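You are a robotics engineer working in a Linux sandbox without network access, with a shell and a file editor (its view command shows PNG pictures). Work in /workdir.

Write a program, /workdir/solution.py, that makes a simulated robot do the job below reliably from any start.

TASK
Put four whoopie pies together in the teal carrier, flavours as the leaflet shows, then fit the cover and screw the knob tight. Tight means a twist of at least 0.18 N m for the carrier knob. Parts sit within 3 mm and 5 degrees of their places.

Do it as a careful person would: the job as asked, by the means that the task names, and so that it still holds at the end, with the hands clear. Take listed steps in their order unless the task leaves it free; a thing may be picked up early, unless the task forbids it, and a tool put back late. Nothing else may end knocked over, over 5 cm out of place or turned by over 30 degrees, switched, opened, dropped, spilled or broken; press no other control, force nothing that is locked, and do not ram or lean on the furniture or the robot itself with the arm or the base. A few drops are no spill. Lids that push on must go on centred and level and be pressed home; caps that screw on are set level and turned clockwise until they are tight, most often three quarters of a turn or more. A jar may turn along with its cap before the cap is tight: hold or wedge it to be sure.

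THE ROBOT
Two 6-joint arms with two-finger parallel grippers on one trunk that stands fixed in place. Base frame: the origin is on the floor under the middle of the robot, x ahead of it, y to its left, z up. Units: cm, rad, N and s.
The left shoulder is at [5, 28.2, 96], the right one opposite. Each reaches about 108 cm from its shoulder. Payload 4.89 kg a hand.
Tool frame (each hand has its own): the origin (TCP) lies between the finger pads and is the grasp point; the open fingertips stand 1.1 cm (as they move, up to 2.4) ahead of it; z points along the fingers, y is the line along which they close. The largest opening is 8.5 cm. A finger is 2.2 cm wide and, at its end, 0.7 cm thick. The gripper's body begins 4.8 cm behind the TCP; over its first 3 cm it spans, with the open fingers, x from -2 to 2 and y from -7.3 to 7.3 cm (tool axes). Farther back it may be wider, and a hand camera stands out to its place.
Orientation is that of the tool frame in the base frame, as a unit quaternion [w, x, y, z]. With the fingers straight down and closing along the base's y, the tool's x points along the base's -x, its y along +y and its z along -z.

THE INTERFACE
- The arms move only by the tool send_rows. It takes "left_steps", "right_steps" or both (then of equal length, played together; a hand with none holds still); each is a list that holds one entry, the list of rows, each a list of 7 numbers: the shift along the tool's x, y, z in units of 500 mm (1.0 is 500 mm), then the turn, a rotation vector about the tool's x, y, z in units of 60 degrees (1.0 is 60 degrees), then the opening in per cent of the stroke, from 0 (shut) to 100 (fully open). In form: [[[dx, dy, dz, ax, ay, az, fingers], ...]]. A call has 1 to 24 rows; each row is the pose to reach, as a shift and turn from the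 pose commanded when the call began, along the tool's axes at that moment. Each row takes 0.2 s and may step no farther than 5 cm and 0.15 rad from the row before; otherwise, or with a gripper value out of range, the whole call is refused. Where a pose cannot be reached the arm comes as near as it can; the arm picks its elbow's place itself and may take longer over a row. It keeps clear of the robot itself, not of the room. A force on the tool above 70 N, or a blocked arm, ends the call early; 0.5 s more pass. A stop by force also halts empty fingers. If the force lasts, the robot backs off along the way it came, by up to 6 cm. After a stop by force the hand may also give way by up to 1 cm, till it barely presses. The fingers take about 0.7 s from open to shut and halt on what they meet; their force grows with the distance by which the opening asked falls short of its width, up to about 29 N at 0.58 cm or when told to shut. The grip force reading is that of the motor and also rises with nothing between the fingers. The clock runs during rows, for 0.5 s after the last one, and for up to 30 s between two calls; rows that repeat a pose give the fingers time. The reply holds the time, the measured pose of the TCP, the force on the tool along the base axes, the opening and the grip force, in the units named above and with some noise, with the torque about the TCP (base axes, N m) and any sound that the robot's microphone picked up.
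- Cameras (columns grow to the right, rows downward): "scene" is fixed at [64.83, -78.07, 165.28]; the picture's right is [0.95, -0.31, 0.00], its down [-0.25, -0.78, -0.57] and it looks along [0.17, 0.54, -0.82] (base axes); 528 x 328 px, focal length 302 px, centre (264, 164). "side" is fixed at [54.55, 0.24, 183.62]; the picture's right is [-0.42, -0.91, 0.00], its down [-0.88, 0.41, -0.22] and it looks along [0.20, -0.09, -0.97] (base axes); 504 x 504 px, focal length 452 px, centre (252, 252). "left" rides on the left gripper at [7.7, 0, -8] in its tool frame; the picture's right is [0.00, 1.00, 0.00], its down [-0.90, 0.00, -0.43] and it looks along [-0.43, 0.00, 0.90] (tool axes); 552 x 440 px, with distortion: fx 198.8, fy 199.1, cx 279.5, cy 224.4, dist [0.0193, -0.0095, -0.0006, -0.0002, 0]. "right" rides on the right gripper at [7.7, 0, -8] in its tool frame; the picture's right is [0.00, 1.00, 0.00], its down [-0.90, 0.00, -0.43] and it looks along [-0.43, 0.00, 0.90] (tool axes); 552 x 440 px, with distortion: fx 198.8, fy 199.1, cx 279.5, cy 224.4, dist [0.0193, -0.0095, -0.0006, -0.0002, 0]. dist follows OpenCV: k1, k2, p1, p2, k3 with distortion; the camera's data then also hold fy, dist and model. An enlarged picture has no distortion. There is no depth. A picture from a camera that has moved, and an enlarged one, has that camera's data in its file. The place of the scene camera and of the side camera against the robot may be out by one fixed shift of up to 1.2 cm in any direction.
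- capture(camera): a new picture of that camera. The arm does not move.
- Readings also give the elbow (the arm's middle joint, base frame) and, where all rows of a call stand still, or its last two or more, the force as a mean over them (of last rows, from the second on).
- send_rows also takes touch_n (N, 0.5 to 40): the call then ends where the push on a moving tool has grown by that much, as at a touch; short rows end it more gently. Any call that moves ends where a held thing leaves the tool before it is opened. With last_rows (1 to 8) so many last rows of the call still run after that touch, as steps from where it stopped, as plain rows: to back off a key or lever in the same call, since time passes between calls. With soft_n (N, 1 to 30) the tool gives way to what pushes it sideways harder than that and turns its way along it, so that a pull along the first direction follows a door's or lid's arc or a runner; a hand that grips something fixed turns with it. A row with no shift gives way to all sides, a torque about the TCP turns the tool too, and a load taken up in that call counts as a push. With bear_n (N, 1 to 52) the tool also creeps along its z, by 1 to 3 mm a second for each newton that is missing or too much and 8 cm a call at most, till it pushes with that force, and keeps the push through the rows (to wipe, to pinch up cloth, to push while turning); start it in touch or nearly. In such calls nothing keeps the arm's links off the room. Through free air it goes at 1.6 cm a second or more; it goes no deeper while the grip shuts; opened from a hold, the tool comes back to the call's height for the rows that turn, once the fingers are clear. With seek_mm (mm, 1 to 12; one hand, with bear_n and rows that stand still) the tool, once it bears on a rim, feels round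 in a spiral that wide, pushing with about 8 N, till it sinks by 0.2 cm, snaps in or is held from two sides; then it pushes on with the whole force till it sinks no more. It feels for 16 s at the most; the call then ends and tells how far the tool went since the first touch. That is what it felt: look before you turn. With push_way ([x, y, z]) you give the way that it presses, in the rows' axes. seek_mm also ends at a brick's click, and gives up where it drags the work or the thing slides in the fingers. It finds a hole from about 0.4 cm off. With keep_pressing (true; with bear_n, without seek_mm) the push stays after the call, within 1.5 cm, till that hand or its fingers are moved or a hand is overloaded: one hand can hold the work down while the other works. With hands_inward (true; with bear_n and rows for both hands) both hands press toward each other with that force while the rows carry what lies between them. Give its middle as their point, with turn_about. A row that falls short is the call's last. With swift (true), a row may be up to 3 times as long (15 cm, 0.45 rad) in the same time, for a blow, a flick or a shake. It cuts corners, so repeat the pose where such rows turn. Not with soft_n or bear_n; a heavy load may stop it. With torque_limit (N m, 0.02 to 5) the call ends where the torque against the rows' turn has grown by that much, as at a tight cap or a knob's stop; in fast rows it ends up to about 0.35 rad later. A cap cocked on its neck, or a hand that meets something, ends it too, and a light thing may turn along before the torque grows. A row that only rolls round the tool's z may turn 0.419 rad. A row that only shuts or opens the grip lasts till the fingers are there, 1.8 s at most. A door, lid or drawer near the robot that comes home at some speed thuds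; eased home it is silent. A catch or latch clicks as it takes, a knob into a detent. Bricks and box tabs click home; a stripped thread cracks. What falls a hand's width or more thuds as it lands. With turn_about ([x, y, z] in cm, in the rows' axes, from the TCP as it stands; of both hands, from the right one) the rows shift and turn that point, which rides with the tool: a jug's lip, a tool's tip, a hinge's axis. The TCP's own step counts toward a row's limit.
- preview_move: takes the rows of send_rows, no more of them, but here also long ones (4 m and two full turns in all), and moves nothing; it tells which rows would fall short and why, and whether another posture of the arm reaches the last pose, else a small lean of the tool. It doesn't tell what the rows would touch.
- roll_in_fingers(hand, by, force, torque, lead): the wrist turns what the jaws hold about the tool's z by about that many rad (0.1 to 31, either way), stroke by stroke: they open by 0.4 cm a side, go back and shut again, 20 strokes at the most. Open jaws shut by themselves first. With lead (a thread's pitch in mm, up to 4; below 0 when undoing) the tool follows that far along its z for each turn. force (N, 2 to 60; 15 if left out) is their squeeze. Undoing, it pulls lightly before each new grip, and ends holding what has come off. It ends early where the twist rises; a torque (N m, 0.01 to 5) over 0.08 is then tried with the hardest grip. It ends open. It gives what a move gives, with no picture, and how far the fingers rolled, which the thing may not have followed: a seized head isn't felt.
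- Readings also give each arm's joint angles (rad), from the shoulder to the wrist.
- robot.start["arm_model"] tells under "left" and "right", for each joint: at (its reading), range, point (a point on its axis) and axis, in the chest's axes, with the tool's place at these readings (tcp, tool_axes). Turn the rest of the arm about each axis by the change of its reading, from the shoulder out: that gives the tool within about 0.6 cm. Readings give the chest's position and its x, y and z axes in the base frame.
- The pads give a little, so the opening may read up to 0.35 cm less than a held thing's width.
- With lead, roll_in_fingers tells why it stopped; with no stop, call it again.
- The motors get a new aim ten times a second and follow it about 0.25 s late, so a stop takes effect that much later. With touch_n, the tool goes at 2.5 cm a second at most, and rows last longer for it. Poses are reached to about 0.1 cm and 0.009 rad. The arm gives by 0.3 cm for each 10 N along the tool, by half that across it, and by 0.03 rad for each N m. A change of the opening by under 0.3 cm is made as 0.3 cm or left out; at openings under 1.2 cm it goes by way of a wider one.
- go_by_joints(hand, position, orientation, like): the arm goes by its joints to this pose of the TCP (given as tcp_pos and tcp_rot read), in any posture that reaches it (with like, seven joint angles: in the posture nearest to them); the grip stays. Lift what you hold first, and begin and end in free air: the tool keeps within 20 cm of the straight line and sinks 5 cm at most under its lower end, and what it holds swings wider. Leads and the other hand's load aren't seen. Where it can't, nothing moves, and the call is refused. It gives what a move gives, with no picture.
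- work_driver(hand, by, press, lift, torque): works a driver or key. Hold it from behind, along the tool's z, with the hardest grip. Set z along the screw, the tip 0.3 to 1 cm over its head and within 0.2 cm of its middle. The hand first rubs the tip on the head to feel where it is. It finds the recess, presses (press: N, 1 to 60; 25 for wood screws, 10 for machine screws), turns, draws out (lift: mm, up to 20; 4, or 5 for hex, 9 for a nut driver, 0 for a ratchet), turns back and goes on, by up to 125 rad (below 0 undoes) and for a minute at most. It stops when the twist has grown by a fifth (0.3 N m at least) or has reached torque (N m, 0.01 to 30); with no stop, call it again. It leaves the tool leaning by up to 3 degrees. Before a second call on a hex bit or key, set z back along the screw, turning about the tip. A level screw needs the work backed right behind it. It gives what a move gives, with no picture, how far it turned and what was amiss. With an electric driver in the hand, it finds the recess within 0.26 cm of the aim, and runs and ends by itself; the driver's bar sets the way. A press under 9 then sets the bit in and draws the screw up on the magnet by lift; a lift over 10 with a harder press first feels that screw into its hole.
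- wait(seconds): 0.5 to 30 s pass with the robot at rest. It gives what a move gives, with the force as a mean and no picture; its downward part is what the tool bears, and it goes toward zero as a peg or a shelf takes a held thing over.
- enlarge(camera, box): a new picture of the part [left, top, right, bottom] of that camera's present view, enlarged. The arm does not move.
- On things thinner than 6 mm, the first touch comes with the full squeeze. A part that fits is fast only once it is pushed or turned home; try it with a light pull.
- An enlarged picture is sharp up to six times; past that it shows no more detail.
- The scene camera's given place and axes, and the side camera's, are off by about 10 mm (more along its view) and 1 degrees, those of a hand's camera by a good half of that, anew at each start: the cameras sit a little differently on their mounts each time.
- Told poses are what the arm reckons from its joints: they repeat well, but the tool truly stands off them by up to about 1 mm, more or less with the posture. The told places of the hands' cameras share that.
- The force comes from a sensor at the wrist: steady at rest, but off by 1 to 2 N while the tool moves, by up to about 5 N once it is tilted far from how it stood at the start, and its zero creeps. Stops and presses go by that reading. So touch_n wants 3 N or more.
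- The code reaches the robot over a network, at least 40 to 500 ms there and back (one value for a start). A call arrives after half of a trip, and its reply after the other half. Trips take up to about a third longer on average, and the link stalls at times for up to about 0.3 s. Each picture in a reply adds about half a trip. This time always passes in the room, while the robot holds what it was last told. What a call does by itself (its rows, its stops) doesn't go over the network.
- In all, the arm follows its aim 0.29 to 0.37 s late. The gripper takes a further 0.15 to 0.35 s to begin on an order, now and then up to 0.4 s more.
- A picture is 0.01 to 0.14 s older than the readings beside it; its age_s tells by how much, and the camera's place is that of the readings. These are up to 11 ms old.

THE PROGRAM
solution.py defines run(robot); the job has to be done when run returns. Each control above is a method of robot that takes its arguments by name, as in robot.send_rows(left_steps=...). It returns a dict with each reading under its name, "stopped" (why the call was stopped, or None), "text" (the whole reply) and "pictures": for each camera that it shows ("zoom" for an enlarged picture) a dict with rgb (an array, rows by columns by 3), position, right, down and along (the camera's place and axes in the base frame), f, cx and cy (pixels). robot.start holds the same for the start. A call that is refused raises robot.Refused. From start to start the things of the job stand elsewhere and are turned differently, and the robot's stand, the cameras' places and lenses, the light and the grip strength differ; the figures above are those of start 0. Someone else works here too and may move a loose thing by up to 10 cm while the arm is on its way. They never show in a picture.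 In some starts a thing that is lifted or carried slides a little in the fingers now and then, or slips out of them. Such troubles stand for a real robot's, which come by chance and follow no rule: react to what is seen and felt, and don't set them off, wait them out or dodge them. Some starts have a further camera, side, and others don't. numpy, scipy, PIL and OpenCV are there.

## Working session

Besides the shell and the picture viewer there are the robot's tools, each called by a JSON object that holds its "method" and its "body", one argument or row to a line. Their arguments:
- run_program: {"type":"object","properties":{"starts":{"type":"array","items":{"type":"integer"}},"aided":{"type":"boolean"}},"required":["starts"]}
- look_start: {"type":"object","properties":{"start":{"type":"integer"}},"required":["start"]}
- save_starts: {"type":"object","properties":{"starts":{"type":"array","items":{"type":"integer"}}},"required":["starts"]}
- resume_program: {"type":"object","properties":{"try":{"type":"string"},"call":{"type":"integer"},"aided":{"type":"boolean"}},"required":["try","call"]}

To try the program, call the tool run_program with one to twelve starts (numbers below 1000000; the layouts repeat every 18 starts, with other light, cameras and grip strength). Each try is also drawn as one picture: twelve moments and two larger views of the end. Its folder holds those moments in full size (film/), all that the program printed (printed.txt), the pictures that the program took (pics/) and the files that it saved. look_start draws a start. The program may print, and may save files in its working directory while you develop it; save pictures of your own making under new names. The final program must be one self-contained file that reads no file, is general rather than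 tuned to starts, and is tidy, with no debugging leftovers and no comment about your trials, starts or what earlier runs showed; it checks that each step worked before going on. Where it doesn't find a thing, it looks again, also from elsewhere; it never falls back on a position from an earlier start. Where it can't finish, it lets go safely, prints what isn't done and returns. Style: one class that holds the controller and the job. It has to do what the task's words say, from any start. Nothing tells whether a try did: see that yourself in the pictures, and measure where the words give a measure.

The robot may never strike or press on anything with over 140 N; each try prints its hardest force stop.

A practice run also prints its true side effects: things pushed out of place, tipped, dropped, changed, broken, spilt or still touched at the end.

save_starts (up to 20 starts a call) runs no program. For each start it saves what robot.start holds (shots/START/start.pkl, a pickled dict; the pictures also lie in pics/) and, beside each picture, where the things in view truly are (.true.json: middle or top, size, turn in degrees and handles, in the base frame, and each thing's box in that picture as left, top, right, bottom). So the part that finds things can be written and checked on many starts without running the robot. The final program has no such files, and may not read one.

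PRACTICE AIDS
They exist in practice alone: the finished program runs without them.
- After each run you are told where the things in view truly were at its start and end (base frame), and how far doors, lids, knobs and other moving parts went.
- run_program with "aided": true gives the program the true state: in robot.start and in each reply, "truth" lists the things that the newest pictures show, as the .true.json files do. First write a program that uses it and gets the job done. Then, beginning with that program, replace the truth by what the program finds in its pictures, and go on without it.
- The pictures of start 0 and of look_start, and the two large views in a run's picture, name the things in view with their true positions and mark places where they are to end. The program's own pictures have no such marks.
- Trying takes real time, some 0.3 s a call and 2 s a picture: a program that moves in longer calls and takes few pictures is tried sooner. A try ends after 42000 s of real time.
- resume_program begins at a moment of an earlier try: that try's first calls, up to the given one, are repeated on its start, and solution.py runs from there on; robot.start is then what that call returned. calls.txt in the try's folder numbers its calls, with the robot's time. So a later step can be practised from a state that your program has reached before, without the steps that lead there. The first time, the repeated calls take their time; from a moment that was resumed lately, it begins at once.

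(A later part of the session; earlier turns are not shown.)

```bash
cd /workdir; sed -n 420,925p sol.py
```

```text
        other = np.maximum.accumulate(np.linalg.norm(tone[..., :2] - inside[:2], axis=-1), axis=1)
        other = np.minimum(other, 0.2 + 0.45 * np.linalg.norm(inside[:2]))
        change = other[:, 6:] - other[:, :-6] + 0.2 * abs(tone[:, 6:, 2] - tone[:, :-6, 2])
        rough, rows = change.argmax(1), np.arange(count)
        behind = rgb[rows, np.minimum(rough + 9, len(offsets) - 1)] + 1.0
        behind /= np.linalg.norm(behind, axis=1, keepdims=True)
        slope = rgb[:, 6:] - rgb[:, :-6]
        slope -= 0.88 * (slope @ behind[:, :, None]) * behind[:, None]
        slope = np.linalg.norm(slope, axis=-1)
        near = abs(np.arange(slope.shape[1]) - rough[:, None]) <= 3
        best = (slope * near)[:, 1:-1].argmax(1) + 1
        before, peak, after = (slope[rows, best + k] for k in (-1, 0, 1))
        shift = (after - before) / np.maximum(4 * peak - 2 * (before + after), 1e-3)
        offset = offsets[best + 3] + step * (np.clip(shift, -0.5, 0.5) + 0.8)
        good = seen & (change.max(1) > 0.015) & (rough > 0) & (rough < change.shape[1] - 1)
        if good.sum() < count / 8:
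            return None
        return Record(pixels=project(view, (outline + offset[:, None] * ways)[good]),
                      rings=rings[good], seen=seen.sum(), share=seen.mean(),
                      colour=colour_name(inside))

    def trace(self, view, kind, guess, fixed=False, spans=WIDE_SPANS):
        """Fit a thing's outline near a guess, at the guess's height if fixed. None if it is not there."""
        free = 2 if fixed else 3
        fits = []
        for profile in KINDS[kind].outlines:
            pos = np.array(guess, float)
            for span in spans:
                found = self.edges(view, profile, pos, span)
                if found is None:
                    break

                def misses(values):
                    return outline_misses(view, found, np.r_[values, guess[free:]])

                pos[:free] = least_squares(misses, pos[:free], loss='cauchy', f_scale=span / 5).x
                if np.linalg.norm(pos - guess) > 5.0:
                    break
            else:
                quality = (abs(misses(pos[:free])) < 0.1).sum() / found.seen
                fits.append(Record(kind=kind, colour=found.colour, pos=pos, quality=quality,
                                   share=found.share, edge=found, view=view))
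        fits = [fit for fit in fits if fit.quality > 0.5]
        return next((fit for fit in fits if all(fit.quality > other.quality - 0.08 for other in fits)), None)

    def paper_map(self, view, middle, half):
        """Points of the tray's floor, which of them are seen, and which show bare baking paper."""
        grid, tone, seen = self.top_view(view, middle, half, TRAY, 4)
        warmer = cv2.medianBlur(tone[..., 0] - tone[..., 1], 5) - self.paper[view.hand]
        return grid, seen > 0.5, (warmer > -0.06) & (warmer < 0.1) & (seen > 0.5)

    # -------------------------------------------------------- finding things

    def on_carrier(self, pos):
        return self.carrier is not None and apart(pos, self.carrier) < 10.0

    def support(self, kind, pos):
        """The height of the surface that a thing seen at pos most likely rests on."""
        if kind == 'carrier':
            return 0.0
        if not self.on_carrier(pos):
            return TRAY if pos[2] > (0.25 if kind == 'knob' else 0.12) else 0.0
        if kind == 'cover':
            return PLATE
        levels = [DECK] + [PLATE + COVER_WALL] * self.covered
        for index, stack in enumerate(self.stacks):
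            if stack and apart(pos, self.well(index)) < 3.0:
                levels += list(DECK + np.cumsum([KINDS[name].height for name in LAYERS[:len(stack) + 1]]))
        return min(levels, key=lambda level: abs(level - pos[2]))

    def misfit(self, fit):
        """How far a sighted thing seems to float over, or sink into, what it rests on."""
        return abs(fit.pos[2] - self.support(fit.kind, fit.pos))

    def scan(self, view, kinds=tuple(KINDS)):
        """All things of these kinds that a view shows."""
        searches = [(('carrier',), 0.4, 10.5), (LAYERS, 1.5, 2.55), (LAYERS, 4.0, 2.55),
                    (LAYERS, 5.5, 2.55), (('knob',), 2.9, 1.7), (('cover',), 8.2, 1.9)]
        slack = 1.5 if view.hand in self.calibrated else 3.0
        found = []
        for group, height, radius in searches:
            group = [kind for kind in group if kind in kinds]
            for centre, colour in self.rings(view, view.middle, view.half, height, radius) if group else []:
                fits = [self.trace(view, kind, centre - KINDS[kind].waist * UP)
                        for kind in group if colour in KINDS[kind].colours]
                fits = [fit for fit in fits if fit and fit.colour == colour and fit.share > 0.4
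                        and fit.quality > (0.55 if colour == 'teal' else 0.72)]
                fit = min(fits, key=self.misfit, default=None)
                if fit and self.misfit(fit) < slack and not any(self.same(fit, old) for old in found):
                    found.append(fit)
        return found

    @staticmethod
    def same(a, b, within=1.8):
        alike = a.kind == b.kind or {a.kind, b.kind} == {'bottom', 'top'}
        return alike and a.colour == b.colour and apart(a.pos, b.pos) < within

    def group(self, views, kinds=tuple(KINDS), within=1.8):
        """Sightings of the things that two or more views agree on, the nearest sighting first."""
        sightings = [fit for view in views for fit in self.scan(view, kinds)]
        groups = []
        for fit in sorted(sightings, key=lambda fit: np.linalg.norm(fit.pos - fit.view.pos)):
            alike = next((group for group in groups if self.same(fit, group[0], within)), None)
            if alike:
                alike.append(fit)
            else:
                groups.append([fit])
        return [group for group in groups if len(group) > 1]

    def merge(self, fits):
        """One sighting out of several: it lies where their rays meet, which tells bottom from top."""
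        first, options = fits[0], []
        for kind in ('bottom', 'top') if first.colour in CAKES else (first.kind,):
            waist = KINDS[kind].waist * UP
            weights, targets = [], []
            for fit in fits:
                point = fit.pos + KINDS[fit.kind].waist * UP
                refit = self.trace(fit.view, kind, point - waist) if kind != fit.kind else None
                point = refit.pos + waist if refit else point
                distance = np.linalg.norm(point - fit.view.pos)
                ray = (point - fit.view.pos) / distance
                trust = KINDS[kind].radius / distance
                weights.append((np.eye(3) - (1 - trust) * np.outer(ray, ray)) / distance)
                targets.append(weights[-1] @ point)
            point = np.linalg.lstsq(np.vstack(weights), np.concatenate(targets), rcond=None)[0]
            options.append(Record(kind=kind, colour=first.colour, pos=point - waist, view=first.view))
        return min(options, key=self.misfit)

    def is_fitted(self, fit):
        """Whether a sighting shows the carrier or something that is already in place in it."""
        if fit.kind == 'cover':
            return apart(fit.pos, self.carrier) < 19.0 and (self.covered or not self.built)
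        if fit.kind == 'knob':
            return self.on_carrier(fit.pos) and not self.covered
        return fit.kind == 'carrier' or self.built and self.on_carrier(fit.pos) or any(
            layer.colour == fit.colour
            and apart(fit.pos, self.well(index)) < (3.0 if fit.pos[2] < layer.level - 1.5 else 1.2)
            and (layer is stack[-1] or fit.pos[2] < layer.level + 1.5)
            for index, stack in enumerate(self.stacks) for layer in stack)

    def remember(self, fit, trust):
        """Note a loose part, in place of whatever was thought to lie there."""
        if self.is_fitted(fit):
            return None
        pos, waist = fit.pos, KINDS[fit.kind].waist * UP
        if not self.on_carrier(pos) or self.misfit(fit) < 0.35:
            level = self.support(fit.kind, pos)
            pos = unproject(fit.view, project(fit.view, pos + waist), level + waist[2]) - waist
        part = next((old for old in self.loose if self.same(old, fit)), None)
        if part is None and trust == GLIMPSED and any(
                old.colour == fit.colour and apart(old.pos, pos) < 3.0 for old in self.loose):
            return None
        if part is None:
            part = loose_part(fit.kind, fit.colour, pos, trust)
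            self.loose = [old for old in self.loose if old.askew or apart(old.pos, pos) > 3.0] + [part]
        elif trust >= part.trust and not part.askew:
            part.kind, part.pos, part.trust = fit.kind, pos, trust
        return part

    def forget(self, part):
        self.loose = [other for other in self.loose if other is not part]

    def overview(self, hand, attempt=0):
        """Three pictures of a hand's side of the table, each attempt from other places."""
        ahead, shift, height, yaw = ((76, 0, 29, 0), (68, -9, 24, -25), (86, 6, 25, 25))[attempt % 3]
        views = []
        for aside in sorted((8, 26, 44), key=lambda y: abs(y - abs(self.pose(hand)[0][1]))):
            spot = np.array([ahead, (aside + shift) * SIDES[hand], height], float)
            self.go_near(hand, spot, facing(yaw))
            views.append(self.look(hand, at_height(self.pose(hand)[0], 1.5), 26.0))
            views[-1].half = 38.0
        return views

    def survey(self, attempt, kind, colour):
        """Look the table over for loose parts, and harder for one of this kind and colour."""
        self.inspect()
        views = []
        for hand in ('right', 'left'):
            views += self.overview(hand, attempt)
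            for fit in map(self.merge, self.group(views[-3:])):
                if fit.kind == 'cover' or self.misfit(fit) < 0.8:
                    self.remember(fit, SURVEYED)
        if kind in LAYERS:
            self.find_askew(views, kind, colour)
        elif kind == 'knob':
            self.find_fallen_knob(views)

    def vote(self, views, near, radius):
        """The ring of this size near a point that two views agree on best, and its score."""
        grids, scores = [], []
        for height in np.arange(0.6, 7.0, 0.3):
            maps = [self.ring_scores(view, near, 3.0, height, radius) for view in views]
            grids.append(maps[0][0])
            scores.append(np.sort([score for _, score in maps], 0)[-2:].mean(0))
        scores = np.where(apart(grids, near) < 3.0, scores, 0.0)
        return np.reshape(grids, (-1, 3))[scores.argmax()], scores.max()

    def ring_near(self, view, point, radius, colour):
        """The centre of a ring of this size and colour next to a point, or None."""
        return next((centre for centre, seen in self.rings(view, point, 1.5, point[2], radius)
                     if seen == colour and apart(centre, point) < 1.5), None)

    def find_askew(self, views, kind, colour):
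        """Note a part that leans or lies on something else, and so fits no outline well."""
        shape = KINDS[kind]
        found = []
        for view in views:
            for centre, seen in self.rings(view, view.middle, view.half, 2.0, shape.radius):
                if seen == colour and all(apart(centre, fit.pos) > 2.0 for fit in found):
                    centre, score = self.vote(views, centre, shape.radius)
                    if self.ring_near(view, centre, shape.radius, colour) is not None:
                        found.append(Record(kind=kind, colour=colour, score=score,
                                            pos=centre - shape.waist * UP))
        found = [fit for fit in found if fit.score > 0.6 and not self.is_fitted(fit) and not any(
            part.colour == colour and apart(part.pos, fit.pos) < 2.5 for part in self.loose)]
        if found:
            pos = max(found, key=lambda fit: fit.score).pos
            self.loose.append(loose_part(kind, colour, pos, SURE, askew=True))

    def fit_knob_pose(self, views, near, levels, step, scale=10, bins=12):
        """The way of lying near a point in which the knob's outline suits three views best."""
        maps = []
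        for view in views:
            grid, ways, seen = self.edge_map(view, near, 6.5, near[2], scale, faint=0.008)
            if seen.mean() > 0.5:
                shares = [np.maximum((ways * np.exp(-2j * np.pi * k / bins)).real, 0) for k in range(bins)]
                shares = [cv2.dilate(np.float32(share ** 2), np.ones((3, 3))) for share in shares]
                maps.append((view, np.array([cv2.GaussianBlur(share, (0, 0), 0.7) for share in shares])))
        rows, columns = np.nonzero(apart(grid, near) < 1.6)
        fits = [Record(score=0.0)]
        for level, tilt in product(levels, KNOB_TILTS) if len(maps) > 1 else []:
            head = at_height(near, level + head_height(tilt))
            for bearing in range(0, 360, step if tilt % 180 else 360):
                scores = []
                for view, shares in maps:
                    points, normals = knob_outline(view, head, tilt, bearing, near[2])[:, :, None]
                    ways = np.int32(np.round(np.angle(normals) / np.pi * bins)) % bins
                    down, right = np.int32(np.round(np.clip([points.real, points.imag], -4.7, 4.7) * scale))
                    scores.append(shares[ways, rows + down, columns + right].mean(0))
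                score = np.sort(scores, 0)[-3:].mean(0)
                fits.append(Record(head=at_height(grid[rows, columns][score.argmax()], head[2]), level=level,
                                   tilt=tilt, bearing=bearing, score=score.max()))
        return max(fits, key=lambda fit: fit.score)

    def find_fallen_knob(self, views):
        """Note where a lost knob lies, and which way up. The likeliest spots are seen from close by."""
        radius = KINDS['knob'].radius
        spots = [self.carrier + (KNOB_LOOSE + radius) * UP]
        for level, view in product([TRAY] + [PLATE + COVER_WALL] * self.covered, views):
            for centre, colour in self.rings(view, view.middle, view.half, level + radius, radius, 0.28):
                if (colour == 'white' and self.on_carrier(centre) == (level > TRAY)
                        and any(self.reaches(hand, centre, facing(0, 8)) for hand in SIDES)
                        and all(apart(centre, spot) > 1.0 for spot in spots)):
                    spots.append(centre)
        guesses = [self.fit_knob_pose(views, spot, [spot[2] - radius], 20) for spot in spots]
        guesses = sorted((guess for guess in guesses if guess.score > 0.45), key=lambda guess: -guess.score)
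        guesses = [guess for rank, guess in enumerate(guesses)
                   if all(apart(guess.head, better.head) > 1.5 for better in guesses[:rank])]
        for guess in guesses[:4]:
            hand = min(SIDES, key=lambda hand: apart(guess.head, self.shoulder(hand)))
            close = []
            for rot in (facing(-60, 15), facing(60, 15), facing(0)):
                self.go_near(hand, guess.head - 12.0 * rot[:, 2], rot)
                close.append(self.look(hand, guess.head, 8.0))
            levels = [guess.level] if guess.level > DECK else [TRAY, 0.0]
            lie = self.fit_knob_pose(close, guess.head, levels, 10)
            # The cover's bare hub looks much like a knob on the stud.
            if lie.score > (0.75 if guess.level > KNOB_HOME else 0.58):
                knob = loose_part('knob', 'white', at_height(lie.head, lie.level), SURE, askew=lie.tilt > 0)
                knob.lie = lie
                self.loose = [part for part in self.loose if part.kind != 'knob'] + [knob]
                return

    def find_table(self):
        """Find the table's height roughly, as the one at which the carrier has its true size."""
        for attempt in range(3):
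            self.table = dict.fromkeys(SIDES, max(self.state['right_tcp_pos'][2], 103.0) - 29.0)
            views = self.overview('right', attempt)
            fits = [self.trace(view, 'carrier', centre) for view in views
                    for height in np.arange(-15.0, 15.0, 1.5)
                    for centre, colour in self.rings(view, view.middle, 30.0, height, 10.5)[:1]
                    if colour == 'teal']
            heights = [fit.pos[2] for fit in fits if fit and fit.quality > 0.7 and fit.share > 0.5]
            if heights:
                self.table = dict.fromkeys(SIDES, self.table['right'] + np.median(heights))
                return views
        raise RuntimeError('the carrier is nowhere to be seen')

    def calibrate(self, hand, marks, views=None):
        """Measure how a hand's camera sits on its mount, from still things seen in many poses."""
        for attempt in range(3):
            views = views if views and not attempt else self.overview(hand, attempt)
            for view in views:
                self.seat_camera(view, self.mount[hand])
            groups = self.group(views, marks)
            if not groups:
                continue
            middle = at_height(np.median([group[0].pos for group in groups], 0), 1.0)
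            for yaw, lean, height in ((75, 0, 15), (40, 20, 16), (0, -18, 16), (0, 0, 27), (0, 0, 14),
                                      (-40, 20, 16), (-75, 0, 15)):
                rot = facing(yaw, lean)
                self.go_near(hand, at_height(middle - 14.0 * rot[:, 2], height), rot)
                views.append(self.look(hand, middle, 14.0))
            if self.adjust(hand, views, marks, 3.5) < 0.5 and self.adjust(hand, views, marks, 0.8) < 0.08:
                self.calibrated.add(hand)
                return views
        raise RuntimeError(f'the {hand} camera could not be calibrated')

    def adjust(self, hand, views, marks, within):
        """Fit the camera's mount and the table's height. Returns how far the views still differ."""
        groups = [group for group in self.group(views, marks, within) if len(group) > 3]
        if not groups:
            return np.inf
        waists = np.array([KINDS[group[0].kind].waist for group in groups])
        values = np.r_[self.mount[hand], np.ravel([group[0].pos for group in groups] + waists[:, None] * UP)]

        def misses(values):
            for view in views:
                self.seat_camera(view, values[:6])
            rows = [outline_misses(fit.view, fit.edge, point - KINDS[fit.kind].waist * UP)
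                    for group, point in zip(groups, values[6:].reshape(-1, 3)) for fit in group]
            return np.concatenate(rows + [values[:3] * 0.05, values[3:6] * 3.0])

        values = least_squares(misses, values, loss='soft_l1', f_scale=within / 50, x_scale='jac').x
        errors = abs(misses(values))
        heights = values[8::3]
        if marks == ('carrier',):
            self.table = dict.fromkeys(SIDES, self.table[hand] + np.median(heights - waists))
        else:
            either = heights[:, None] - TRAY - [KINDS[kind].waist for kind in marks]
            self.table[hand] += np.median([min(row, key=abs) for row in either])
        self.mount[hand] = values[:6]
        for view in views:
            self.seat_camera(view, self.mount[hand])
        return np.percentile(errors, 75)

    def get_bearings(self):
        """Calibrate both hand cameras, and find the carrier, its wells and the parts."""
        for hand, marks in (('right', ('carrier',)), ('left', ('bottom', 'top'))):
            views = self.calibrate(hand, marks, self.find_table() if hand == 'right' else None)
            groups = self.group(views)
            if hand == 'right':
                fits = next(group for group in groups if group[0].kind == 'carrier')
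                self.carrier = at_height(fits[0].pos, 0.0)
                if not self.find_wells(fits, 45.0):
                    self.refind_carrier()
            tints = []
            for group in groups:
                self.remember(self.merge(group), SURVEYED)
                if group[0].kind in LAYERS:
                    around = at_height(group[0].pos, TRAY) + 3.9 * heading(np.arange(0, 360, 10))
                    tone = sample(group[0].view.tone, project(group[0].view, around[None]))[0]
                    tints.append(np.median(tone[:, 0] - tone[:, 1]))
            if not tints:
                raise RuntimeError(f'the {hand} hand sees no parts')
            self.paper[hand] = np.median(tints)

    # ----------------------------------------------------------- the carrier

    def well(self, index):
        return self.carrier + WELL_OFFSET * heading(self.carrier_yaw + PIES[index][0])

    def next_seat(self, index):
        """Where the next layer of a pie belongs: between the well's middle and the layer below."""
        stack = self.stacks[index]
        if not stack:
            return self.well(index) + DECK * UP
        below = stack[-1]
        return self.well(index) + below.offset / 2 + (below.level + KINDS[below.kind].height) * UP

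    def find_wells(self, fits, within):
        """Measure how the carrier is turned, from its wells or what stands in them, if they show."""
        yaws = self.carrier_yaw + np.arange(-within, within, 0.2)
        total = np.zeros(len(yaws))
        for fit in fits:
            for (bearing, _, _), stack in zip(PIES, self.stacks):
                height, radius, offset = WELL_RIM - 0.2, WELL_RADIUS, np.zeros(3)
                if stack:
                    shape = KINDS[stack[-1].kind]
                    height, radius, offset = stack[-1].level + shape.waist, shape.radius, stack[-1].offset
                grid, score = self.ring_scores(fit.view, fit.pos, 7.0, fit.pos[2] + height, radius, 10)
                spots = fit.pos + offset + WELL_OFFSET * heading(yaws + bearing)
                total += sample(score, (spots - grid[0, 0])[None, :, 1::-1] * 10)[0]
        weights = np.maximum(total - 0.9 * total.max(), 0) * (abs(yaws - yaws[total.argmax()]) < 5)
        if total.max() < 0.6 * len(fits):
            return False
        self.carrier_yaw = np.average(yaws, weights=weights)
        return True

    def trace_rim(self, view, guess, close):
        """Fit the carrier's rim near a guess. A close fit is not led astray by the cover's wall."""
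        guess = at_height(guess, 0.0)
        bare = Record(**{**vars(view), 'free': view.free.copy()})
        for index, stack in enumerate(self.stacks):
            for layer in stack:
                self.blank_part(bare, layer.kind, self.well(index) - self.carrier + guess + layer.level * UP)
        first = self.trace(bare, 'carrier', guess, fixed=close, spans=CLOSE_SPANS if close else WIDE_SPANS)
        if first is None or first.quality < (0.65 if close else 0.6) or abs(first.pos[2]) > 0.6:
            return None
        # A short arc does not tell the rim's height.
        fit = self.trace(bare, 'carrier', at_height(first.pos, 0.0), first.share < 0.5, CLOSE_SPANS)
        fit = fit if fit and abs(fit.pos[2]) < 0.3 else first
        fit.view = view
        return fit

    def sight_hub(self, view):
        """The carrier's place as told by the hub of a cover that sits on it."""
        shape = KINDS['cover']
        rings = self.rings(view, self.carrier, 14.0, PLATE + shape.waist, shape.radius)
        for centre in [self.carrier] + [centre for centre, _ in rings]:
            fit = self.trace(view, 'cover', at_height(centre, PLATE), fixed=True)
            if fit and fit.colour == 'teal' and fit.quality > 0.75:
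                fit.pos = at_height(fit.pos, 0.0)
                return fit
        return None

    def sight_carrier(self, view):
        """The carrier in a view: where it was, or else wherever it is now."""
        fit = self.trace_rim(view, self.carrier, True)
        if self.covered:
            return fit or self.sight_hub(view)
        fit = fit or self.trace_rim(view, self.carrier, False)
        for centre, _ in [] if fit else self.rings(view, self.carrier, 14.0, 0.4, 10.5)[:3]:
            fit = fit or self.trace_rim(view, centre, True) or self.trace_rim(view, centre, False)
        return fit

    def track_carrier(self, view):
        """Refresh the carrier's place from a view. None if it has been moved or does not show."""
        fit = self.sight_carrier(view)
        if fit is None or apart(fit.pos, self.carrier) > 0.4:
            return None
        self.carrier = at_height(fit.pos, 0.0)
        return fit

    def view_carrier(self, yaw=0.0, height=20.0):
        """A picture of the whole carrier from above, with the load blanked."""
        lean = self.held.lean if self.held else 0.0
        if self.held:
            height = max(height, CLEAR + 1.0 + np.linalg.norm(self.held.offset))
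        self.go_near('right', at_height(self.carrier + 2.0 * heading(yaw), height), facing(yaw, lean))
        view = self.look('right', self.carrier + DECK * UP, 16.0)
        if self.held:
            self.blank_part(view, self.held.kind, self.load_pos())
        return view

    def refind_carrier(self):
        """Measure the carrier's place and turn afresh, from several sides."""
        fits = []
        for yaw, height in ((0, 22), (50, 18), (-50, 18), (0, 30), (25, 20), (-25, 20)):
            fit = self.sight_carrier(self.view_carrier(yaw, height))
            if fit:
                self.carrier = at_height(fit.pos, 0.0)
                fits = [old for old in fits if apart(old.pos, fit.pos) < 0.4] + [fit]
            if len(fits) > 2 and (self.find_wells(fits, 35.0) or self.built):
                return
        raise RuntimeError('the carrier cannot be found again')

    def measure_layer(self, view, rim, index):
        """How far a pie's upper layer sits off its well's middle. None if it does not lie there."""
        layer = self.stacks[index][-1]
        seat = self.well(index) + (rim.pos[2] + layer.level) * UP
        fit = self.trace(view, layer.kind, seat, fixed=True)
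        if fit and fit.colour == layer.colour and fit.quality > 0.7:
            return at_height(fit.pos - seat, 0.0)
        return None

    def sits_right(self, index, tolerance):
        """Whether a pie's upper layer is centred on its well and on the layer below."""
        *below, layer = self.stacks[index]
        return all(apart(layer.offset, offset) < tolerance
                   for offset in [0.0] + [other.offset for other in below[-1:]])

    def inspect(self, indices=range(len(PIES)), view=None):
        """Check the upper layer of these pies from up to four sides. False if one is not right."""
        doubtful = {index: [] for index in indices if self.stacks[index] and not self.covered}
        views = []
        for yaw in (0, 60, -60, 30):
            views.append(self.view_carrier(yaw) if views or not view else view)
            rim = self.track_carrier(views[-1])
            if rim is None:
                self.refind_carrier()
            for index, offsets in list(doubtful.items()) if rim else []:
                offset = self.measure_layer(views[-1], rim, index)
                if offset is not None:
                    offsets.append(offset)
                    self.stacks[index][-1].offset = np.mean(offsets, 0)
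                    if self.sits_right(index, PLACE_TOLERANCE * (1.0 if len(offsets) > 1 else 0.75)):
                        del doubtful[index]
            if not doubtful:
                return True
        for group in self.group(views, LAYERS):
            self.remember(self.merge(group), SURVEYED)
        for index in doubtful:
            self.strike_layer(index)
        return False

    def strike_layer(self, index):
        """Count a pie's upper layer as loose again, unless it is merely hidden by a stray part."""
        layer = self.stacks[index][-1]
        pos = self.well(index) + layer.offset + layer.level * UP
        strays = [part for part in self.loose if apart(part.pos, pos) < 5.0]
        if any(part.colour != layer.colour and part.pos[2] > layer.level + 0.6 for part in strays):
            return
        self.stacks[index].pop()
        if not any(part.colour == layer.colour for part in strays):
            self.loose.append(loose_part(layer.kind, layer.colour, pos, GLIMPSED))
```

```bash
cd /workdir; sed -n 925,1481p sol.py
```

```text
            self.loose.append(loose_part(layer.kind, layer.colour, pos, GLIMPSED))

    # ------------------------------------------------------ picking, placing

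    def obstacles(self, pos, part=None):
        """Rows of x, y, radius and top height for all that a hand has to keep off at pos."""
        rows = [(*self.carrier[:2], POST_RADIUS, STUD_TOP)] + self.snags
        if apart(pos, self.carrier) > KINDS['carrier'].radius:
            rows.append((*self.carrier[:2], KINDS['carrier'].radius, WELL_RIM))
        if self.covered:
            rows.append((*self.carrier[:2], COVER_RADIUS, PLATE + COVER_WALL))
            rows.append((*self.carrier[:2], KINDS['cover'].radius, PLATE + KINDS['cover'].height))
        rows += [(*self.well(index)[:2], 2.8, self.next_seat(index)[2])
                 for index, stack in enumerate(self.stacks)
                 if stack and apart(pos, self.well(index)) > 1.0]
        for other in self.loose:
            if other is part:
                continue
            shape = KINDS[other.kind]
            rows.append((*other.pos[:2], shape.radius, other.pos[2] + shape.height))
            if other.kind == 'cover':
                rows.append((*other.pos[:2], COVER_RADIUS, other.pos[2] + COVER_WALL))
        return np.array(rows)

    @staticmethod
    def grip_point(kind, pos, rot):
        """The TCP's place for holding a part that stands at pos."""
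        shape = KINDS[kind]
        corner = max(0.0, 1.1 * abs(rot[2, 0]) - 0.1)
        pads = pos + (shape.tips + corner + 0.5) * UP
        return pads - (fingertip(shape.shut + 0.15) - 0.5) * rot[:, 2]

    @staticmethod
    def hover_height(kind):
        """The height from which the hand looks at a part, as the height of a part in its grip."""
        return CLEAR + (1.5 if kind == 'knob' else 0.0)

    def stance(self, hand, kind, pos, lean, part=None, rim=()):
        """The orientation at this lean that leaves the hand most room at pos. None if there is none."""
        points = np.vstack([hand_points(KINDS[kind].wide), hand_points(KINDS[kind].shut)])
        rows, lift = self.obstacles(pos, part), self.hover_height(kind) - pos[2]
        best, least = None, np.inf
        for yaw in range(-90, 91, 5):
            rot = facing(yaw, lean)
            tcp = self.grip_point(kind, pos, rot)
            if not all(self.reaches(hand, tcp + up * UP, rot) for up in (0.0, lift)):
                continue
            hull = tcp + points @ rot.T
            room = clearance(hull, rows)
            tips = hull[hull[:, 2] < TRAY_RIM + 0.2]
            cost = 10 * max(0.0, 1.3 - room) + abs(yaw) / 90
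            if len(tips) and len(rim):
                cost += 3 * (apart(rim[:, None], tips).min(0) < 0.4).mean()
            if room > -0.1 and cost < least:
                best, least = rot, cost
        return best

    def lean_for(self, hand, part, kind, *places):
        """The least lean with which a hand can hold a part at all of these places."""
        return next((lean for lean in range(0, 25, 4)
                     if all(self.stance(hand, kind, pos, lean, part) is not None for pos in places)), None)

    def load_pos(self):
        tcp, rot = self.pose(self.held.hand)
        return tcp + rot @ self.held.offset

    def sight_part(self, hand, part, kind, half):
        """Look at a part from where the hand is. Returns the view if it is there and of that kind."""
        before, waist = part.pos, KINDS[kind].waist * UP
        view = self.look(hand, before + waist, half)
        fits = self.scan(view, LAYERS + ('knob', 'cover'))
        others = [fit for fit in fits if not self.same(fit, part)]
        # On a pie, a top's outline runs into that of the bottom, so its known height is the better guide.
        if self.on_carrier(before) or len(others) == len(fits):
            fit = self.trace(view, kind, before, fixed=True)
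            if fit and self.same(fit, part) and fit.quality > (0.6 if self.on_carrier(before) else 0.75):
                fits = others + [fit]
        seen = []
        for fit in fits:
            if self.same(fit, part):
                seen.append(self.remember(fit, SURE))
            elif apart(fit.pos, self.carrier) > KINDS['carrier'].radius:
                self.remember(fit, GLIMPSED)
        if part.askew:
            centre = self.ring_near(view, before + waist, KINDS[kind].radius, part.colour)
            seen, part.pos = ([], before) if centre is None else ([part], centre - waist)
        if not any(other is part for other in seen):
            self.forget(part)
            self.lost = part
            return None
        return view if part.kind == kind and np.linalg.norm(part.pos - before) < 1.0 else None

    def pick(self, hand, part, kind, lean):
        """Grip a part. False if it was not what or where it was thought to be, or was not got."""
        shape = KINDS[kind]
        rot = self.stance(hand, kind, part.pos, lean, part)
        self.gap[hand] = shape.wide
        above = at_height(part.pos, self.hover_height(kind) - (5.0 if kind == 'cover' else 0.0))
        if not self.travel(hand, self.grip_point(kind, above, rot), rot):
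            return False
        view = self.sight_part(hand, part, kind, 13.0)
        if view is None:
            return False
        self.blank_part(view, kind, part.pos)
        grid, seen, paper = self.paper_map(view, part.pos, 5.0)
        rim = seen & ~paper & (cv2.dilate(np.uint8(paper), np.ones((9, 9))) > 0)
        rot = self.stance(hand, kind, part.pos, lean, part, grid[rim])
        if rot is None:
            return False
        standoff = (shape.height - shape.tips + 1.2) * UP
        tcp = self.grip_point(kind, part.pos, rot)
        if not (self.move(hand, at_height(tcp, self.pose(hand)[0][2]), rot)
                and self.lower(hand, tcp + standoff) and self.sight_part(hand, part, kind, 5.0)):
            return False
        self.move(hand, self.grip_point(kind, part.pos, rot) + standoff, rot)
        if part.askew:
            part.pos = at_height(part.pos, max(part.pos[2] - 0.5, TRAY))
        tcp = self.grip_point(kind, part.pos, rot)
        # Until this grip has worked, the next one keeps away from where its fingers go.
        retry = any(apart(part.pos, snag[:3]) < shape.wide for snag in self.snags)
        self.snags += [(*(part.pos + side * (shape.wide / 2 + 0.4) * rot[:, 1])[:2], 0.1,
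                        part.pos[2] + shape.height) for side in (1, -1)]
        if not self.lower(hand, tcp, step=0.25):
            touched = self.pose(hand)[0]
            if not retry or touched[2] > tcp[2] + 0.6:
                return False
            self.move(hand, touched + 0.45 * UP)
        self.set_gap(hand, shape.shut)
        tcp, rot = self.pose(hand)
        self.forget(part)
        self.held = Record(hand=hand, kind=kind, colour=part.colour, lean=lean, source=part.pos,
                           offset=rot.T @ (part.pos - tcp) * (1, 0, 1))
        if not (self.rise(hand, tcp[2] + 2.5) and self.keeps_load()):
            return False
        self.snags = []
        return True

    def sight_load(self, view):
        """Measure where the held part sits in the fingers, and blank it. False if it is gone."""
        held = self.held
        guess = self.load_pos()
        fit = self.trace(view, held.kind, guess, fixed=True)
        slid = self.trace(view, held.kind, guess, spans=(1.0, 0.5, 0.25))
        if (slid and 0.3 < guess[2] - slid.pos[2] < 1.5
                and slid.quality > (fit.quality + 0.1 if fit else 0.7)):
            fit = slid
        seen = fit and fit.colour == held.colour
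        if not (seen and held.kind in LAYERS or self.squeezes(held.hand)):
            self.held, self.lost = None, held
            return False
        if seen:
            tcp, rot = self.pose(held.hand)
            held.offset = rot.T @ (fit.pos - tcp) * (1, 0, 1)
        self.blank_part(view, held.kind, self.load_pos())
        return True

    def keeps_load(self):
        """Whether the held part is still in the fingers, by feel or else by sight."""
        hand = self.held.hand
        return (self.state[hand + '_grip_force'] > 1.0
                or self.sight_load(self.look(hand, self.load_pos(), 4.0)))

    def carry_over(self, pos, height):
        """Bring the held part over a place, with its underside at that height."""
        held = self.held
        rot = self.stance(held.hand, held.kind, pos, held.lean)
        if rot is None:
            return False
        tcp = at_height(pos, height) - rot @ held.offset
        return self.rise(held.hand, tcp[2]) and self.move(held.hand, tcp, rot)

    def shift_load(self, pos, **guard):
        """Move the held part to a place without turning it."""
        hand = self.held.hand
        tcp = self.pose(hand)[0] + pos - self.load_pos()
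        return self.lower(hand, tcp, **guard) if guard else self.move(hand, tcp)

    def release(self):
        """Let go of the held part where it is, and draw the hand up."""
        held, pos = self.held, self.load_pos()
        self.held = None
        self.set_gap(held.hand, KINDS[held.kind].wide)
        self.rise(held.hand, max(CLEAR + 2.6, pos[2] + KINDS[held.kind].height + 6.0))
        return loose_part(held.kind, held.colour, pos, SURE)

    def put_down(self, pos):
        """Set the held part down on a free spot, where it counts as loose again."""
        start = self.load_pos()
        path = np.linspace(start, pos, 12)
        reach = COVER_RADIUS + 4.0 if self.held.kind == 'cover' else 12.0
        tops = [row[3] for row in self.obstacles(pos) if apart(path, [*row[:2], 0]).min() < row[2] + reach]
        height = max(tops + [min(start[2], CLEAR) - 1.0, pos[2] + 2.0]) + 1.0
        if (self.carry_over(pos, height) and self.keeps_load()
                and self.shift_load(pos + 0.8 * UP, step=0.5)):
            self.shift_load(pos + 0.03 * UP, step=0.15)
        if self.held and np.linalg.norm(self.load_pos() - pos) < 1.0:
            self.loose.append(self.release())

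    def let_go(self):
        """Put the held part back where it came from, or else down on whatever lies under it."""
        if self.held:
            self.put_down(self.held.source)
        if self.held:
            self.shift_load(at_height(self.load_pos(), 0.0), step=0.5)
        if self.held:
            self.loose.append(self.release())
            self.loose[-1].trust = GLIMPSED

    def find_relay_spot(self, part, kind):
        """A bare spot on the tray that both hands reach."""
        middle = self.relay_spot
        if middle is None:
            middle = np.mean([other.pos for other in self.loose if other.colour in CAKES] + [part.pos], 0)
            middle = middle + 8.0 * heading(-135.0)
        self.go_near('left', at_height(middle, 22.0), facing(0))
        view = self.look('left', at_height(middle, TRAY), 20.0)
        grid, _, paper = self.paper_map(view, middle, 20.0)
        room = cv2.distanceTransform(np.uint8(paper), cv2.DIST_L2, 5) / 4
        cost = apart(grid, self.shoulder('right')) - 6.0 * np.minimum(room, 4.8)
        for spot in grid[room > 3.3][np.argsort(cost[room > 3.3])][::15]:
            if all(apart(spot, other.pos) > 6.5 for other in self.loose) and all(
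                    self.lean_for(hand, part, kind, spot) is not None for hand in SIDES):
                return spot
        return None

    def relay(self, hand, part, kind):
        """Have a hand set a part down flat and nearer to the right arm. False if it cannot."""
        if self.lean_for(hand, part, kind, part.pos) is None:
            return False
        spot = self.find_relay_spot(part, kind)
        if spot is None:
            return False
        self.relay_spot = spot
        gain = apart(part.pos, self.shoulder('right')) - apart(spot, self.shoulder('right'))
        lean = self.lean_for(hand, part, kind, part.pos, spot)
        if lean is None or gain < 2.0 and not (part.askew or self.on_carrier(part.pos)):
            return False
        if self.pick(hand, part, kind, lean):
            self.held.source = spot
            self.put_down(spot)
        return True

    def head_grips(self, hand, head, level, yaws, part):
        """Each pose in which a hand has room to hold the knob's head at head."""
        points, obstacles = hand_points(KINDS['knob'].wide), self.obstacles(head, part)
        grips = []
        for yaw, lean in product(yaws, range(-45, 36, 5)):
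            rot = facing(yaw, lean)
            tcp = head - (fingertip(2 * KINDS['knob'].radius) - 0.7) * rot[:, 2]
            tcp[2] += max(0.0, level + 0.3 - (tcp + points @ rot.T)[:, 2].min())
            if (clearance(tcp + points @ rot.T, obstacles) > 0.2
                    and all(self.reaches(hand, tcp + up * UP, rot) for up in (0.0, CLEAR))):
                grips.append(Record(hand=hand, yaw=yaw, lean=lean, rot=rot, tcp=tcp))
        return grips

    def plan_righting(self, part, spot):
        """A grip on a fallen knob's head, a pose over a free spot, and the tilt that is left."""
        lie, plans = part.lie, []
        axis = Rotation.from_euler('yz', [lie.tilt, lie.bearing], degrees=True).apply(UP)
        for hand in SIDES:
            grips = self.head_grips(hand, lie.head, lie.level, range(-100, 101, 10), part)
            ends = self.head_grips(hand, spot + head_height(0) * UP, TRAY, (-90, -60, 0, 60, 90), part)
            for grip, end in product(grips, ends):
                tilt = np.degrees(np.arccos(np.clip(end.rot[2] @ grip.rot.T @ axis, -1.0, 1.0)))
                skew = abs(axis @ grip.rot[:, 1])
                # Left lying across the arm, the knob is easy to turn further in a second go.
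                strain = abs(grip.lean) + abs(end.lean) + abs(grip.yaw) - abs(end.yaw)
                plans.append((tilt + 300 * skew + strain / 20, grip, end, tilt))
        return min(plans, key=lambda plan: plan[0])[1:] if plans else None

    def right_knob(self, part):
        """Turn a fallen knob as far upright as the hand can lean, and set it on the tray."""
        self.snags = []
        spot = self.find_relay_spot(part, 'knob')
        plan = None if spot is None else self.plan_righting(part, spot)
        self.forget(part)
        if plan is None:
            return
        grip, end, tilt = plan
        hand, high = grip.hand, max(CLEAR + 4.0, grip.tcp[2] + 5.0)
        self.gap[hand] = KINDS['knob'].wide + 0.6
        if self.travel(hand, at_height(grip.tcp, high), grip.rot):
            self.lower(hand, grip.tcp, step=0.4)
        tcp, rot = self.pose(hand)
        if np.linalg.norm(tcp - grip.tcp) > 0.7:
            return
        self.set_gap(hand, KINDS['knob'].shut)
        offset = rot.T @ (part.lie.head - tcp) * (1, 0, 1) - head_height(tilt) * end.rot.T @ UP
        self.held = Record(hand=hand, kind='knob', colour='white', lean=0, source=spot, offset=offset)
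        above = at_height(spot - end.rot @ offset, high)
        if (self.rise(hand, high) and self.keeps_load() and self.move(hand, above, facing(0))
                and self.move(hand, above, end.rot) and self.shift_load(spot + 0.8 * UP, step=0.5)):
            self.shift_load(spot - 0.4 * UP, step=0.15)
        if self.held and np.linalg.norm(self.load_pos() - spot) < 1.5:
            self.release()

    def choose(self, kind, colour):
        """The loose part to use next, strays first. The table is searched again if none is known."""
        for attempt in range(4):
            parts = [part for part in self.loose if part.colour == colour and (
                part.kind == kind
                or colour in CAKES and attempt > 0 and (part.trust < SURE or self.on_carrier(part.pos)))]
            if parts:
                return min(parts, key=lambda part: (
                    part.kind != kind, not part.askew, not self.on_carrier(part.pos),
                    apart(part.pos, self.shoulder('right'))))
            if attempt < 3:
                self.survey(attempt, kind, colour)
        raise RuntimeError(f'no {colour} {kind} can be found')

    def recover(self):
        """After a step that went wrong: empty hands, held high, and a new look if a part is lost."""
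        self.let_go()
        for hand in SIDES:
            self.rise(hand)
        lost, self.lost = self.lost, None
        if lost:
            self.survey(0, lost.kind, lost.colour)

    def fetch(self, kind, colour, goal):
        """End with a part of this kind in the right hand, held so that it can be set on goal().

        A part that is far off, askew or perched on a pie is first set down on the tray.
        """
        for attempt in range(10):
            part = self.choose(kind, colour)
            if kind == 'knob' and part.askew:
                self.right_knob(part)
                self.recover()
                continue
            needed = self.lean_for('right', part, kind, goal())
            if needed is None:
                self.loose = [other for other in self.loose if not self.on_carrier(other.pos)]
                self.survey(attempt, kind, colour)
                continue
            lean = self.lean_for('right', part, kind, part.pos, goal())
            far = lean is None or lean > max(needed, 0 if kind == 'knob' else 8)
            stray = kind in LAYERS and self.on_carrier(part.pos)
            if part.askew or stray and part.pos[2] > goal()[2] + 0.6:
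                helpers = ['right', 'left']
            else:
                helpers = ['left'] if far and not self.on_carrier(part.pos) else []
            if not any(self.relay(hand, part, kind) for hand in helpers):
                if lean is None:
                    self.forget(part)
                elif self.pick('right', part, kind, lean):
                    return
            self.recover()
            if stray:
                self.inspect()
        raise RuntimeError(f'the {colour} {kind} cannot be brought to its place')

    def line_up(self, goal, standoff):
        """Bring the held part over goal(), standoff cm above it, steering by the hand's camera."""
        kind = self.held.kind
        for _ in range(3):
            if not self.carry_over(goal(), self.hover_height(kind)):
                return False
            for height in (goal()[2] + standoff, None):
                view = self.look('right', self.carrier, 12.0)
                if not self.sight_load(view):
                    return False
                if self.track_carrier(view) is None:
                    if not self.carry_over(goal(), self.hover_height(kind)):
                        return False
                    self.refind_carrier()
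                    break
                if not self.shift_load(at_height(goal(), self.load_pos()[2])):
                    break
                if height is None:
                    return True
                if not self.shift_load(at_height(goal(), height), step=0.5):
                    break
            if not self.held:
                return False
        return False

    # --------------------------------------------------------------- the job

    def add_layer(self, index):
        """Put the next layer on one pie, and count it only if it is seen to sit right.

        The miss that is seen, in the tool's axes, trims the aim for the layers that follow.
        """
        stack = self.stacks[index]
        kind = LAYERS[len(stack)]
        colour = PIES[index][2 if kind == 'filling' else 1]

        def goal():
            return self.next_seat(index) + at_height(self.pose('right')[1] @ self.trim, 0.0)

        self.fetch(kind, colour, goal)
        if LAYERS[len(stack)] == kind and self.line_up(goal, 1.0):
            self.shift_load(goal() + 0.03 * UP, step=0.15)
        if not self.held or np.linalg.norm(self.load_pos() - goal()) > 0.8:
            self.recover()
            self.inspect()
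            return
        meant = at_height(self.next_seat(index) - self.well(index), 0.0)
        layer = Record(kind=kind, colour=colour, level=goal()[2], offset=meant)
        stack.append(layer)
        self.release()
        rot = self.pose('right')[1]
        self.inspect([index], self.look('right', self.carrier + DECK * UP, 12.0))
        self.trim += 0.3 * np.clip(rot.T @ (meant - layer.offset), -0.15, 0.15)

    def layers_missing(self):
        return sum(len(LAYERS) - len(stack) for stack in self.stacks)

    def build_pies(self):
        """All bottoms, then all fillings, then all tops, with a check of each finished layer."""
        self.built = False
        for _ in range(30):
            index = min(range(len(PIES)), key=lambda index: len(self.stacks[index]))
            if len(self.stacks[index]) < len(LAYERS):
                self.add_layer(index)
            layers = {len(stack) for stack in self.stacks}
            if len(layers) == 1 and self.inspect() and layers == {len(LAYERS)}:
                self.built = True
                return
        raise RuntimeError('the layers do not stay in their places')

    def cover_is_on(self):
        """Whether the cover's hub is seen right over the carrier's middle."""
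        for yaw in (0, 40, -40):
            view = self.view_carrier(yaw)
            if self.track_carrier(view) is None:
                self.refind_carrier()
            hub = self.sight_hub(view)
            if hub and apart(hub.pos, self.carrier) < 0.4:
                return True
        return False

    def pies_are_whole(self):
        """Whether each top is seen through the cover, still where it was put."""
        doubtful = list(range(len(PIES)))
        for yaw in (0, 50, -50, 80, -80):
            view = self.view_carrier(yaw)
            for index in list(doubtful) if self.track_carrier(view) else []:
                top = self.stacks[index][-1]
                seat = self.well(index) + top.offset + top.level * UP
                fit = self.trace(view, 'top', seat, fixed=True)
                if fit and apart(fit.pos, seat) < PLACE_TOLERANCE:
                    doubtful.remove(index)
            if not doubtful:
                return True
        return False

    def fit_cover(self):
        """Set the cover on. If that has moved a pie, take it off again and mend the pie."""
        def goal():
            return self.carrier + PLATE * UP

        home = None
        for _ in range(5):
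            self.fetch('cover', 'teal', goal)
            home = self.held.source if home is None else home
            if (not self.layers_missing() and self.line_up(goal, COVER_WALL)
                    and self.shift_load(goal() + 0.7 * UP, step=0.4)):
                self.shift_load(goal() + 0.03 * UP, step=0.1)
            if self.held and abs(self.load_pos()[2] - PLATE) < 0.4:
                cover = self.release()
                self.covered = True
                seated = self.cover_is_on()
                if seated and self.pies_are_whole():
                    return
                self.covered = False
                cover.pos = goal() if seated else cover.pos
                self.loose.append(cover)
                self.fetch('cover', 'teal', lambda: home)
                self.put_down(home)
            self.recover()
            if not any(part.kind == 'cover' and self.on_carrier(part.pos) for part in self.loose):
                self.build_pies()
        raise RuntimeError('the cover does not go home over whole pies')

    def fit_knob(self):
        def goal():
            return self.carrier + KNOB_LOOSE * UP

        for _ in range(4):
            self.fetch('knob', 'white', goal)
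            if self.line_up(goal, 1.2):
                self.shift_load(goal() - 0.3 * UP, step=0.15, force=4.0)
            if self.held and self.keeps_load() and np.linalg.norm(self.load_pos() - goal()) < 0.8:
                self.send('right', [np.zeros(6)] * 5, bear_n=6.0)
                if self.load_pos()[2] > KNOB_LOOSE + 0.25:
                    self.send('right', [np.zeros(6)] * 5, bear_n=8.0, seek_mm=4)
                if self.load_pos()[2] < KNOB_LOOSE + 0.25:
                    return self.tighten()
            self.recover()
        raise RuntimeError('the knob does not find its stud')

    def twist(self):
        """Turn the knob on in small steps, bearing down so that the carrier does not turn along.

        Returns the highest twist that lasted for two steps in a row.
        """
        knob = at_height(self.pose('right')[0], KNOB_HOME)
        self.set_gap('right', KINDS['knob'].wide)
        self.move('right', self.grip_point('knob', knob, facing(20)), facing(20), step=1.0)
        idle, last, twist = self.state['right_torque'][2], 0.0, 0.0
        self.set_gap('right', 0.0)
        for _ in range(12):
            self.send('right', np.outer([1, 2, 3, 3, 3], [0, 0, 0, 0, 0, 0.017]), bear_n=BEARING)
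            now = self.state['right_torque'][2] - idle
            twist, last = max(twist, min(last, now)), now
            if twist > FULL_TWIST:
                break
        self.set_gap('right', KINDS['knob'].wide)
        return twist

    def knob_is_home(self):
        """Whether the knob's top, felt with shut fingers, is as low as the end of its thread."""
        home = at_height(self.pose('right')[0], KNOB_HOME + KINDS['knob'].height + fingertip(0.0))
        self.rise('right', home[2] + 1.5)
        self.set_gap('right', 0.0)
        self.lower('right', home - 0.6 * UP, step=0.15)
        return abs(self.pose('right')[0][2] - home[2]) < 0.35

    def tighten(self):
        """Run the knob down its thread lightly, then turn it until it has the twist wanted."""
        held, pos = self.held, self.load_pos()
        self.held = None
        if held.lean:
            self.set_gap('right', KINDS['knob'].wide)
            self.move('right', self.grip_point('knob', pos, facing(0)), facing(0), step=1.0)
        limit = RUN_DOWN_TWIST
        for _ in range(10):
            self.state.update(self.robot.roll_in_fingers(
                hand='right', by=31.0, force=25.0, torque=limit, lead=THREAD_PITCH_MM))
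            if 'twist' in (self.state['stopped'] or ''):
                if any(self.twist() > TIGHT_TWIST for _ in range(2)):
                    self.tight = self.knob_is_home()
                    break
                limit += 0.02
        self.rise('right', 20.0)
        if not self.tight:
            raise RuntimeError('the knob does not run down tight')

    def run(self):
        try:
            self.get_bearings()
            self.build_pies()
            self.fit_cover()
            self.fit_knob()
            print('Done: four pies are in the carrier, the cover is on and the knob is tight.')
        except (RuntimeError, self.robot.Refused) as trouble:
            print(f'Stopped: {trouble}. Not done: {self.layers_missing()} of the 12 pie layers'
                  + ('' if self.covered else ', the cover') + ', the knob.')
            self.let_go()
        for hand in SIDES:
            self.park(hand)


def run(robot):
    WhoopiePieJob(robot).run()
```

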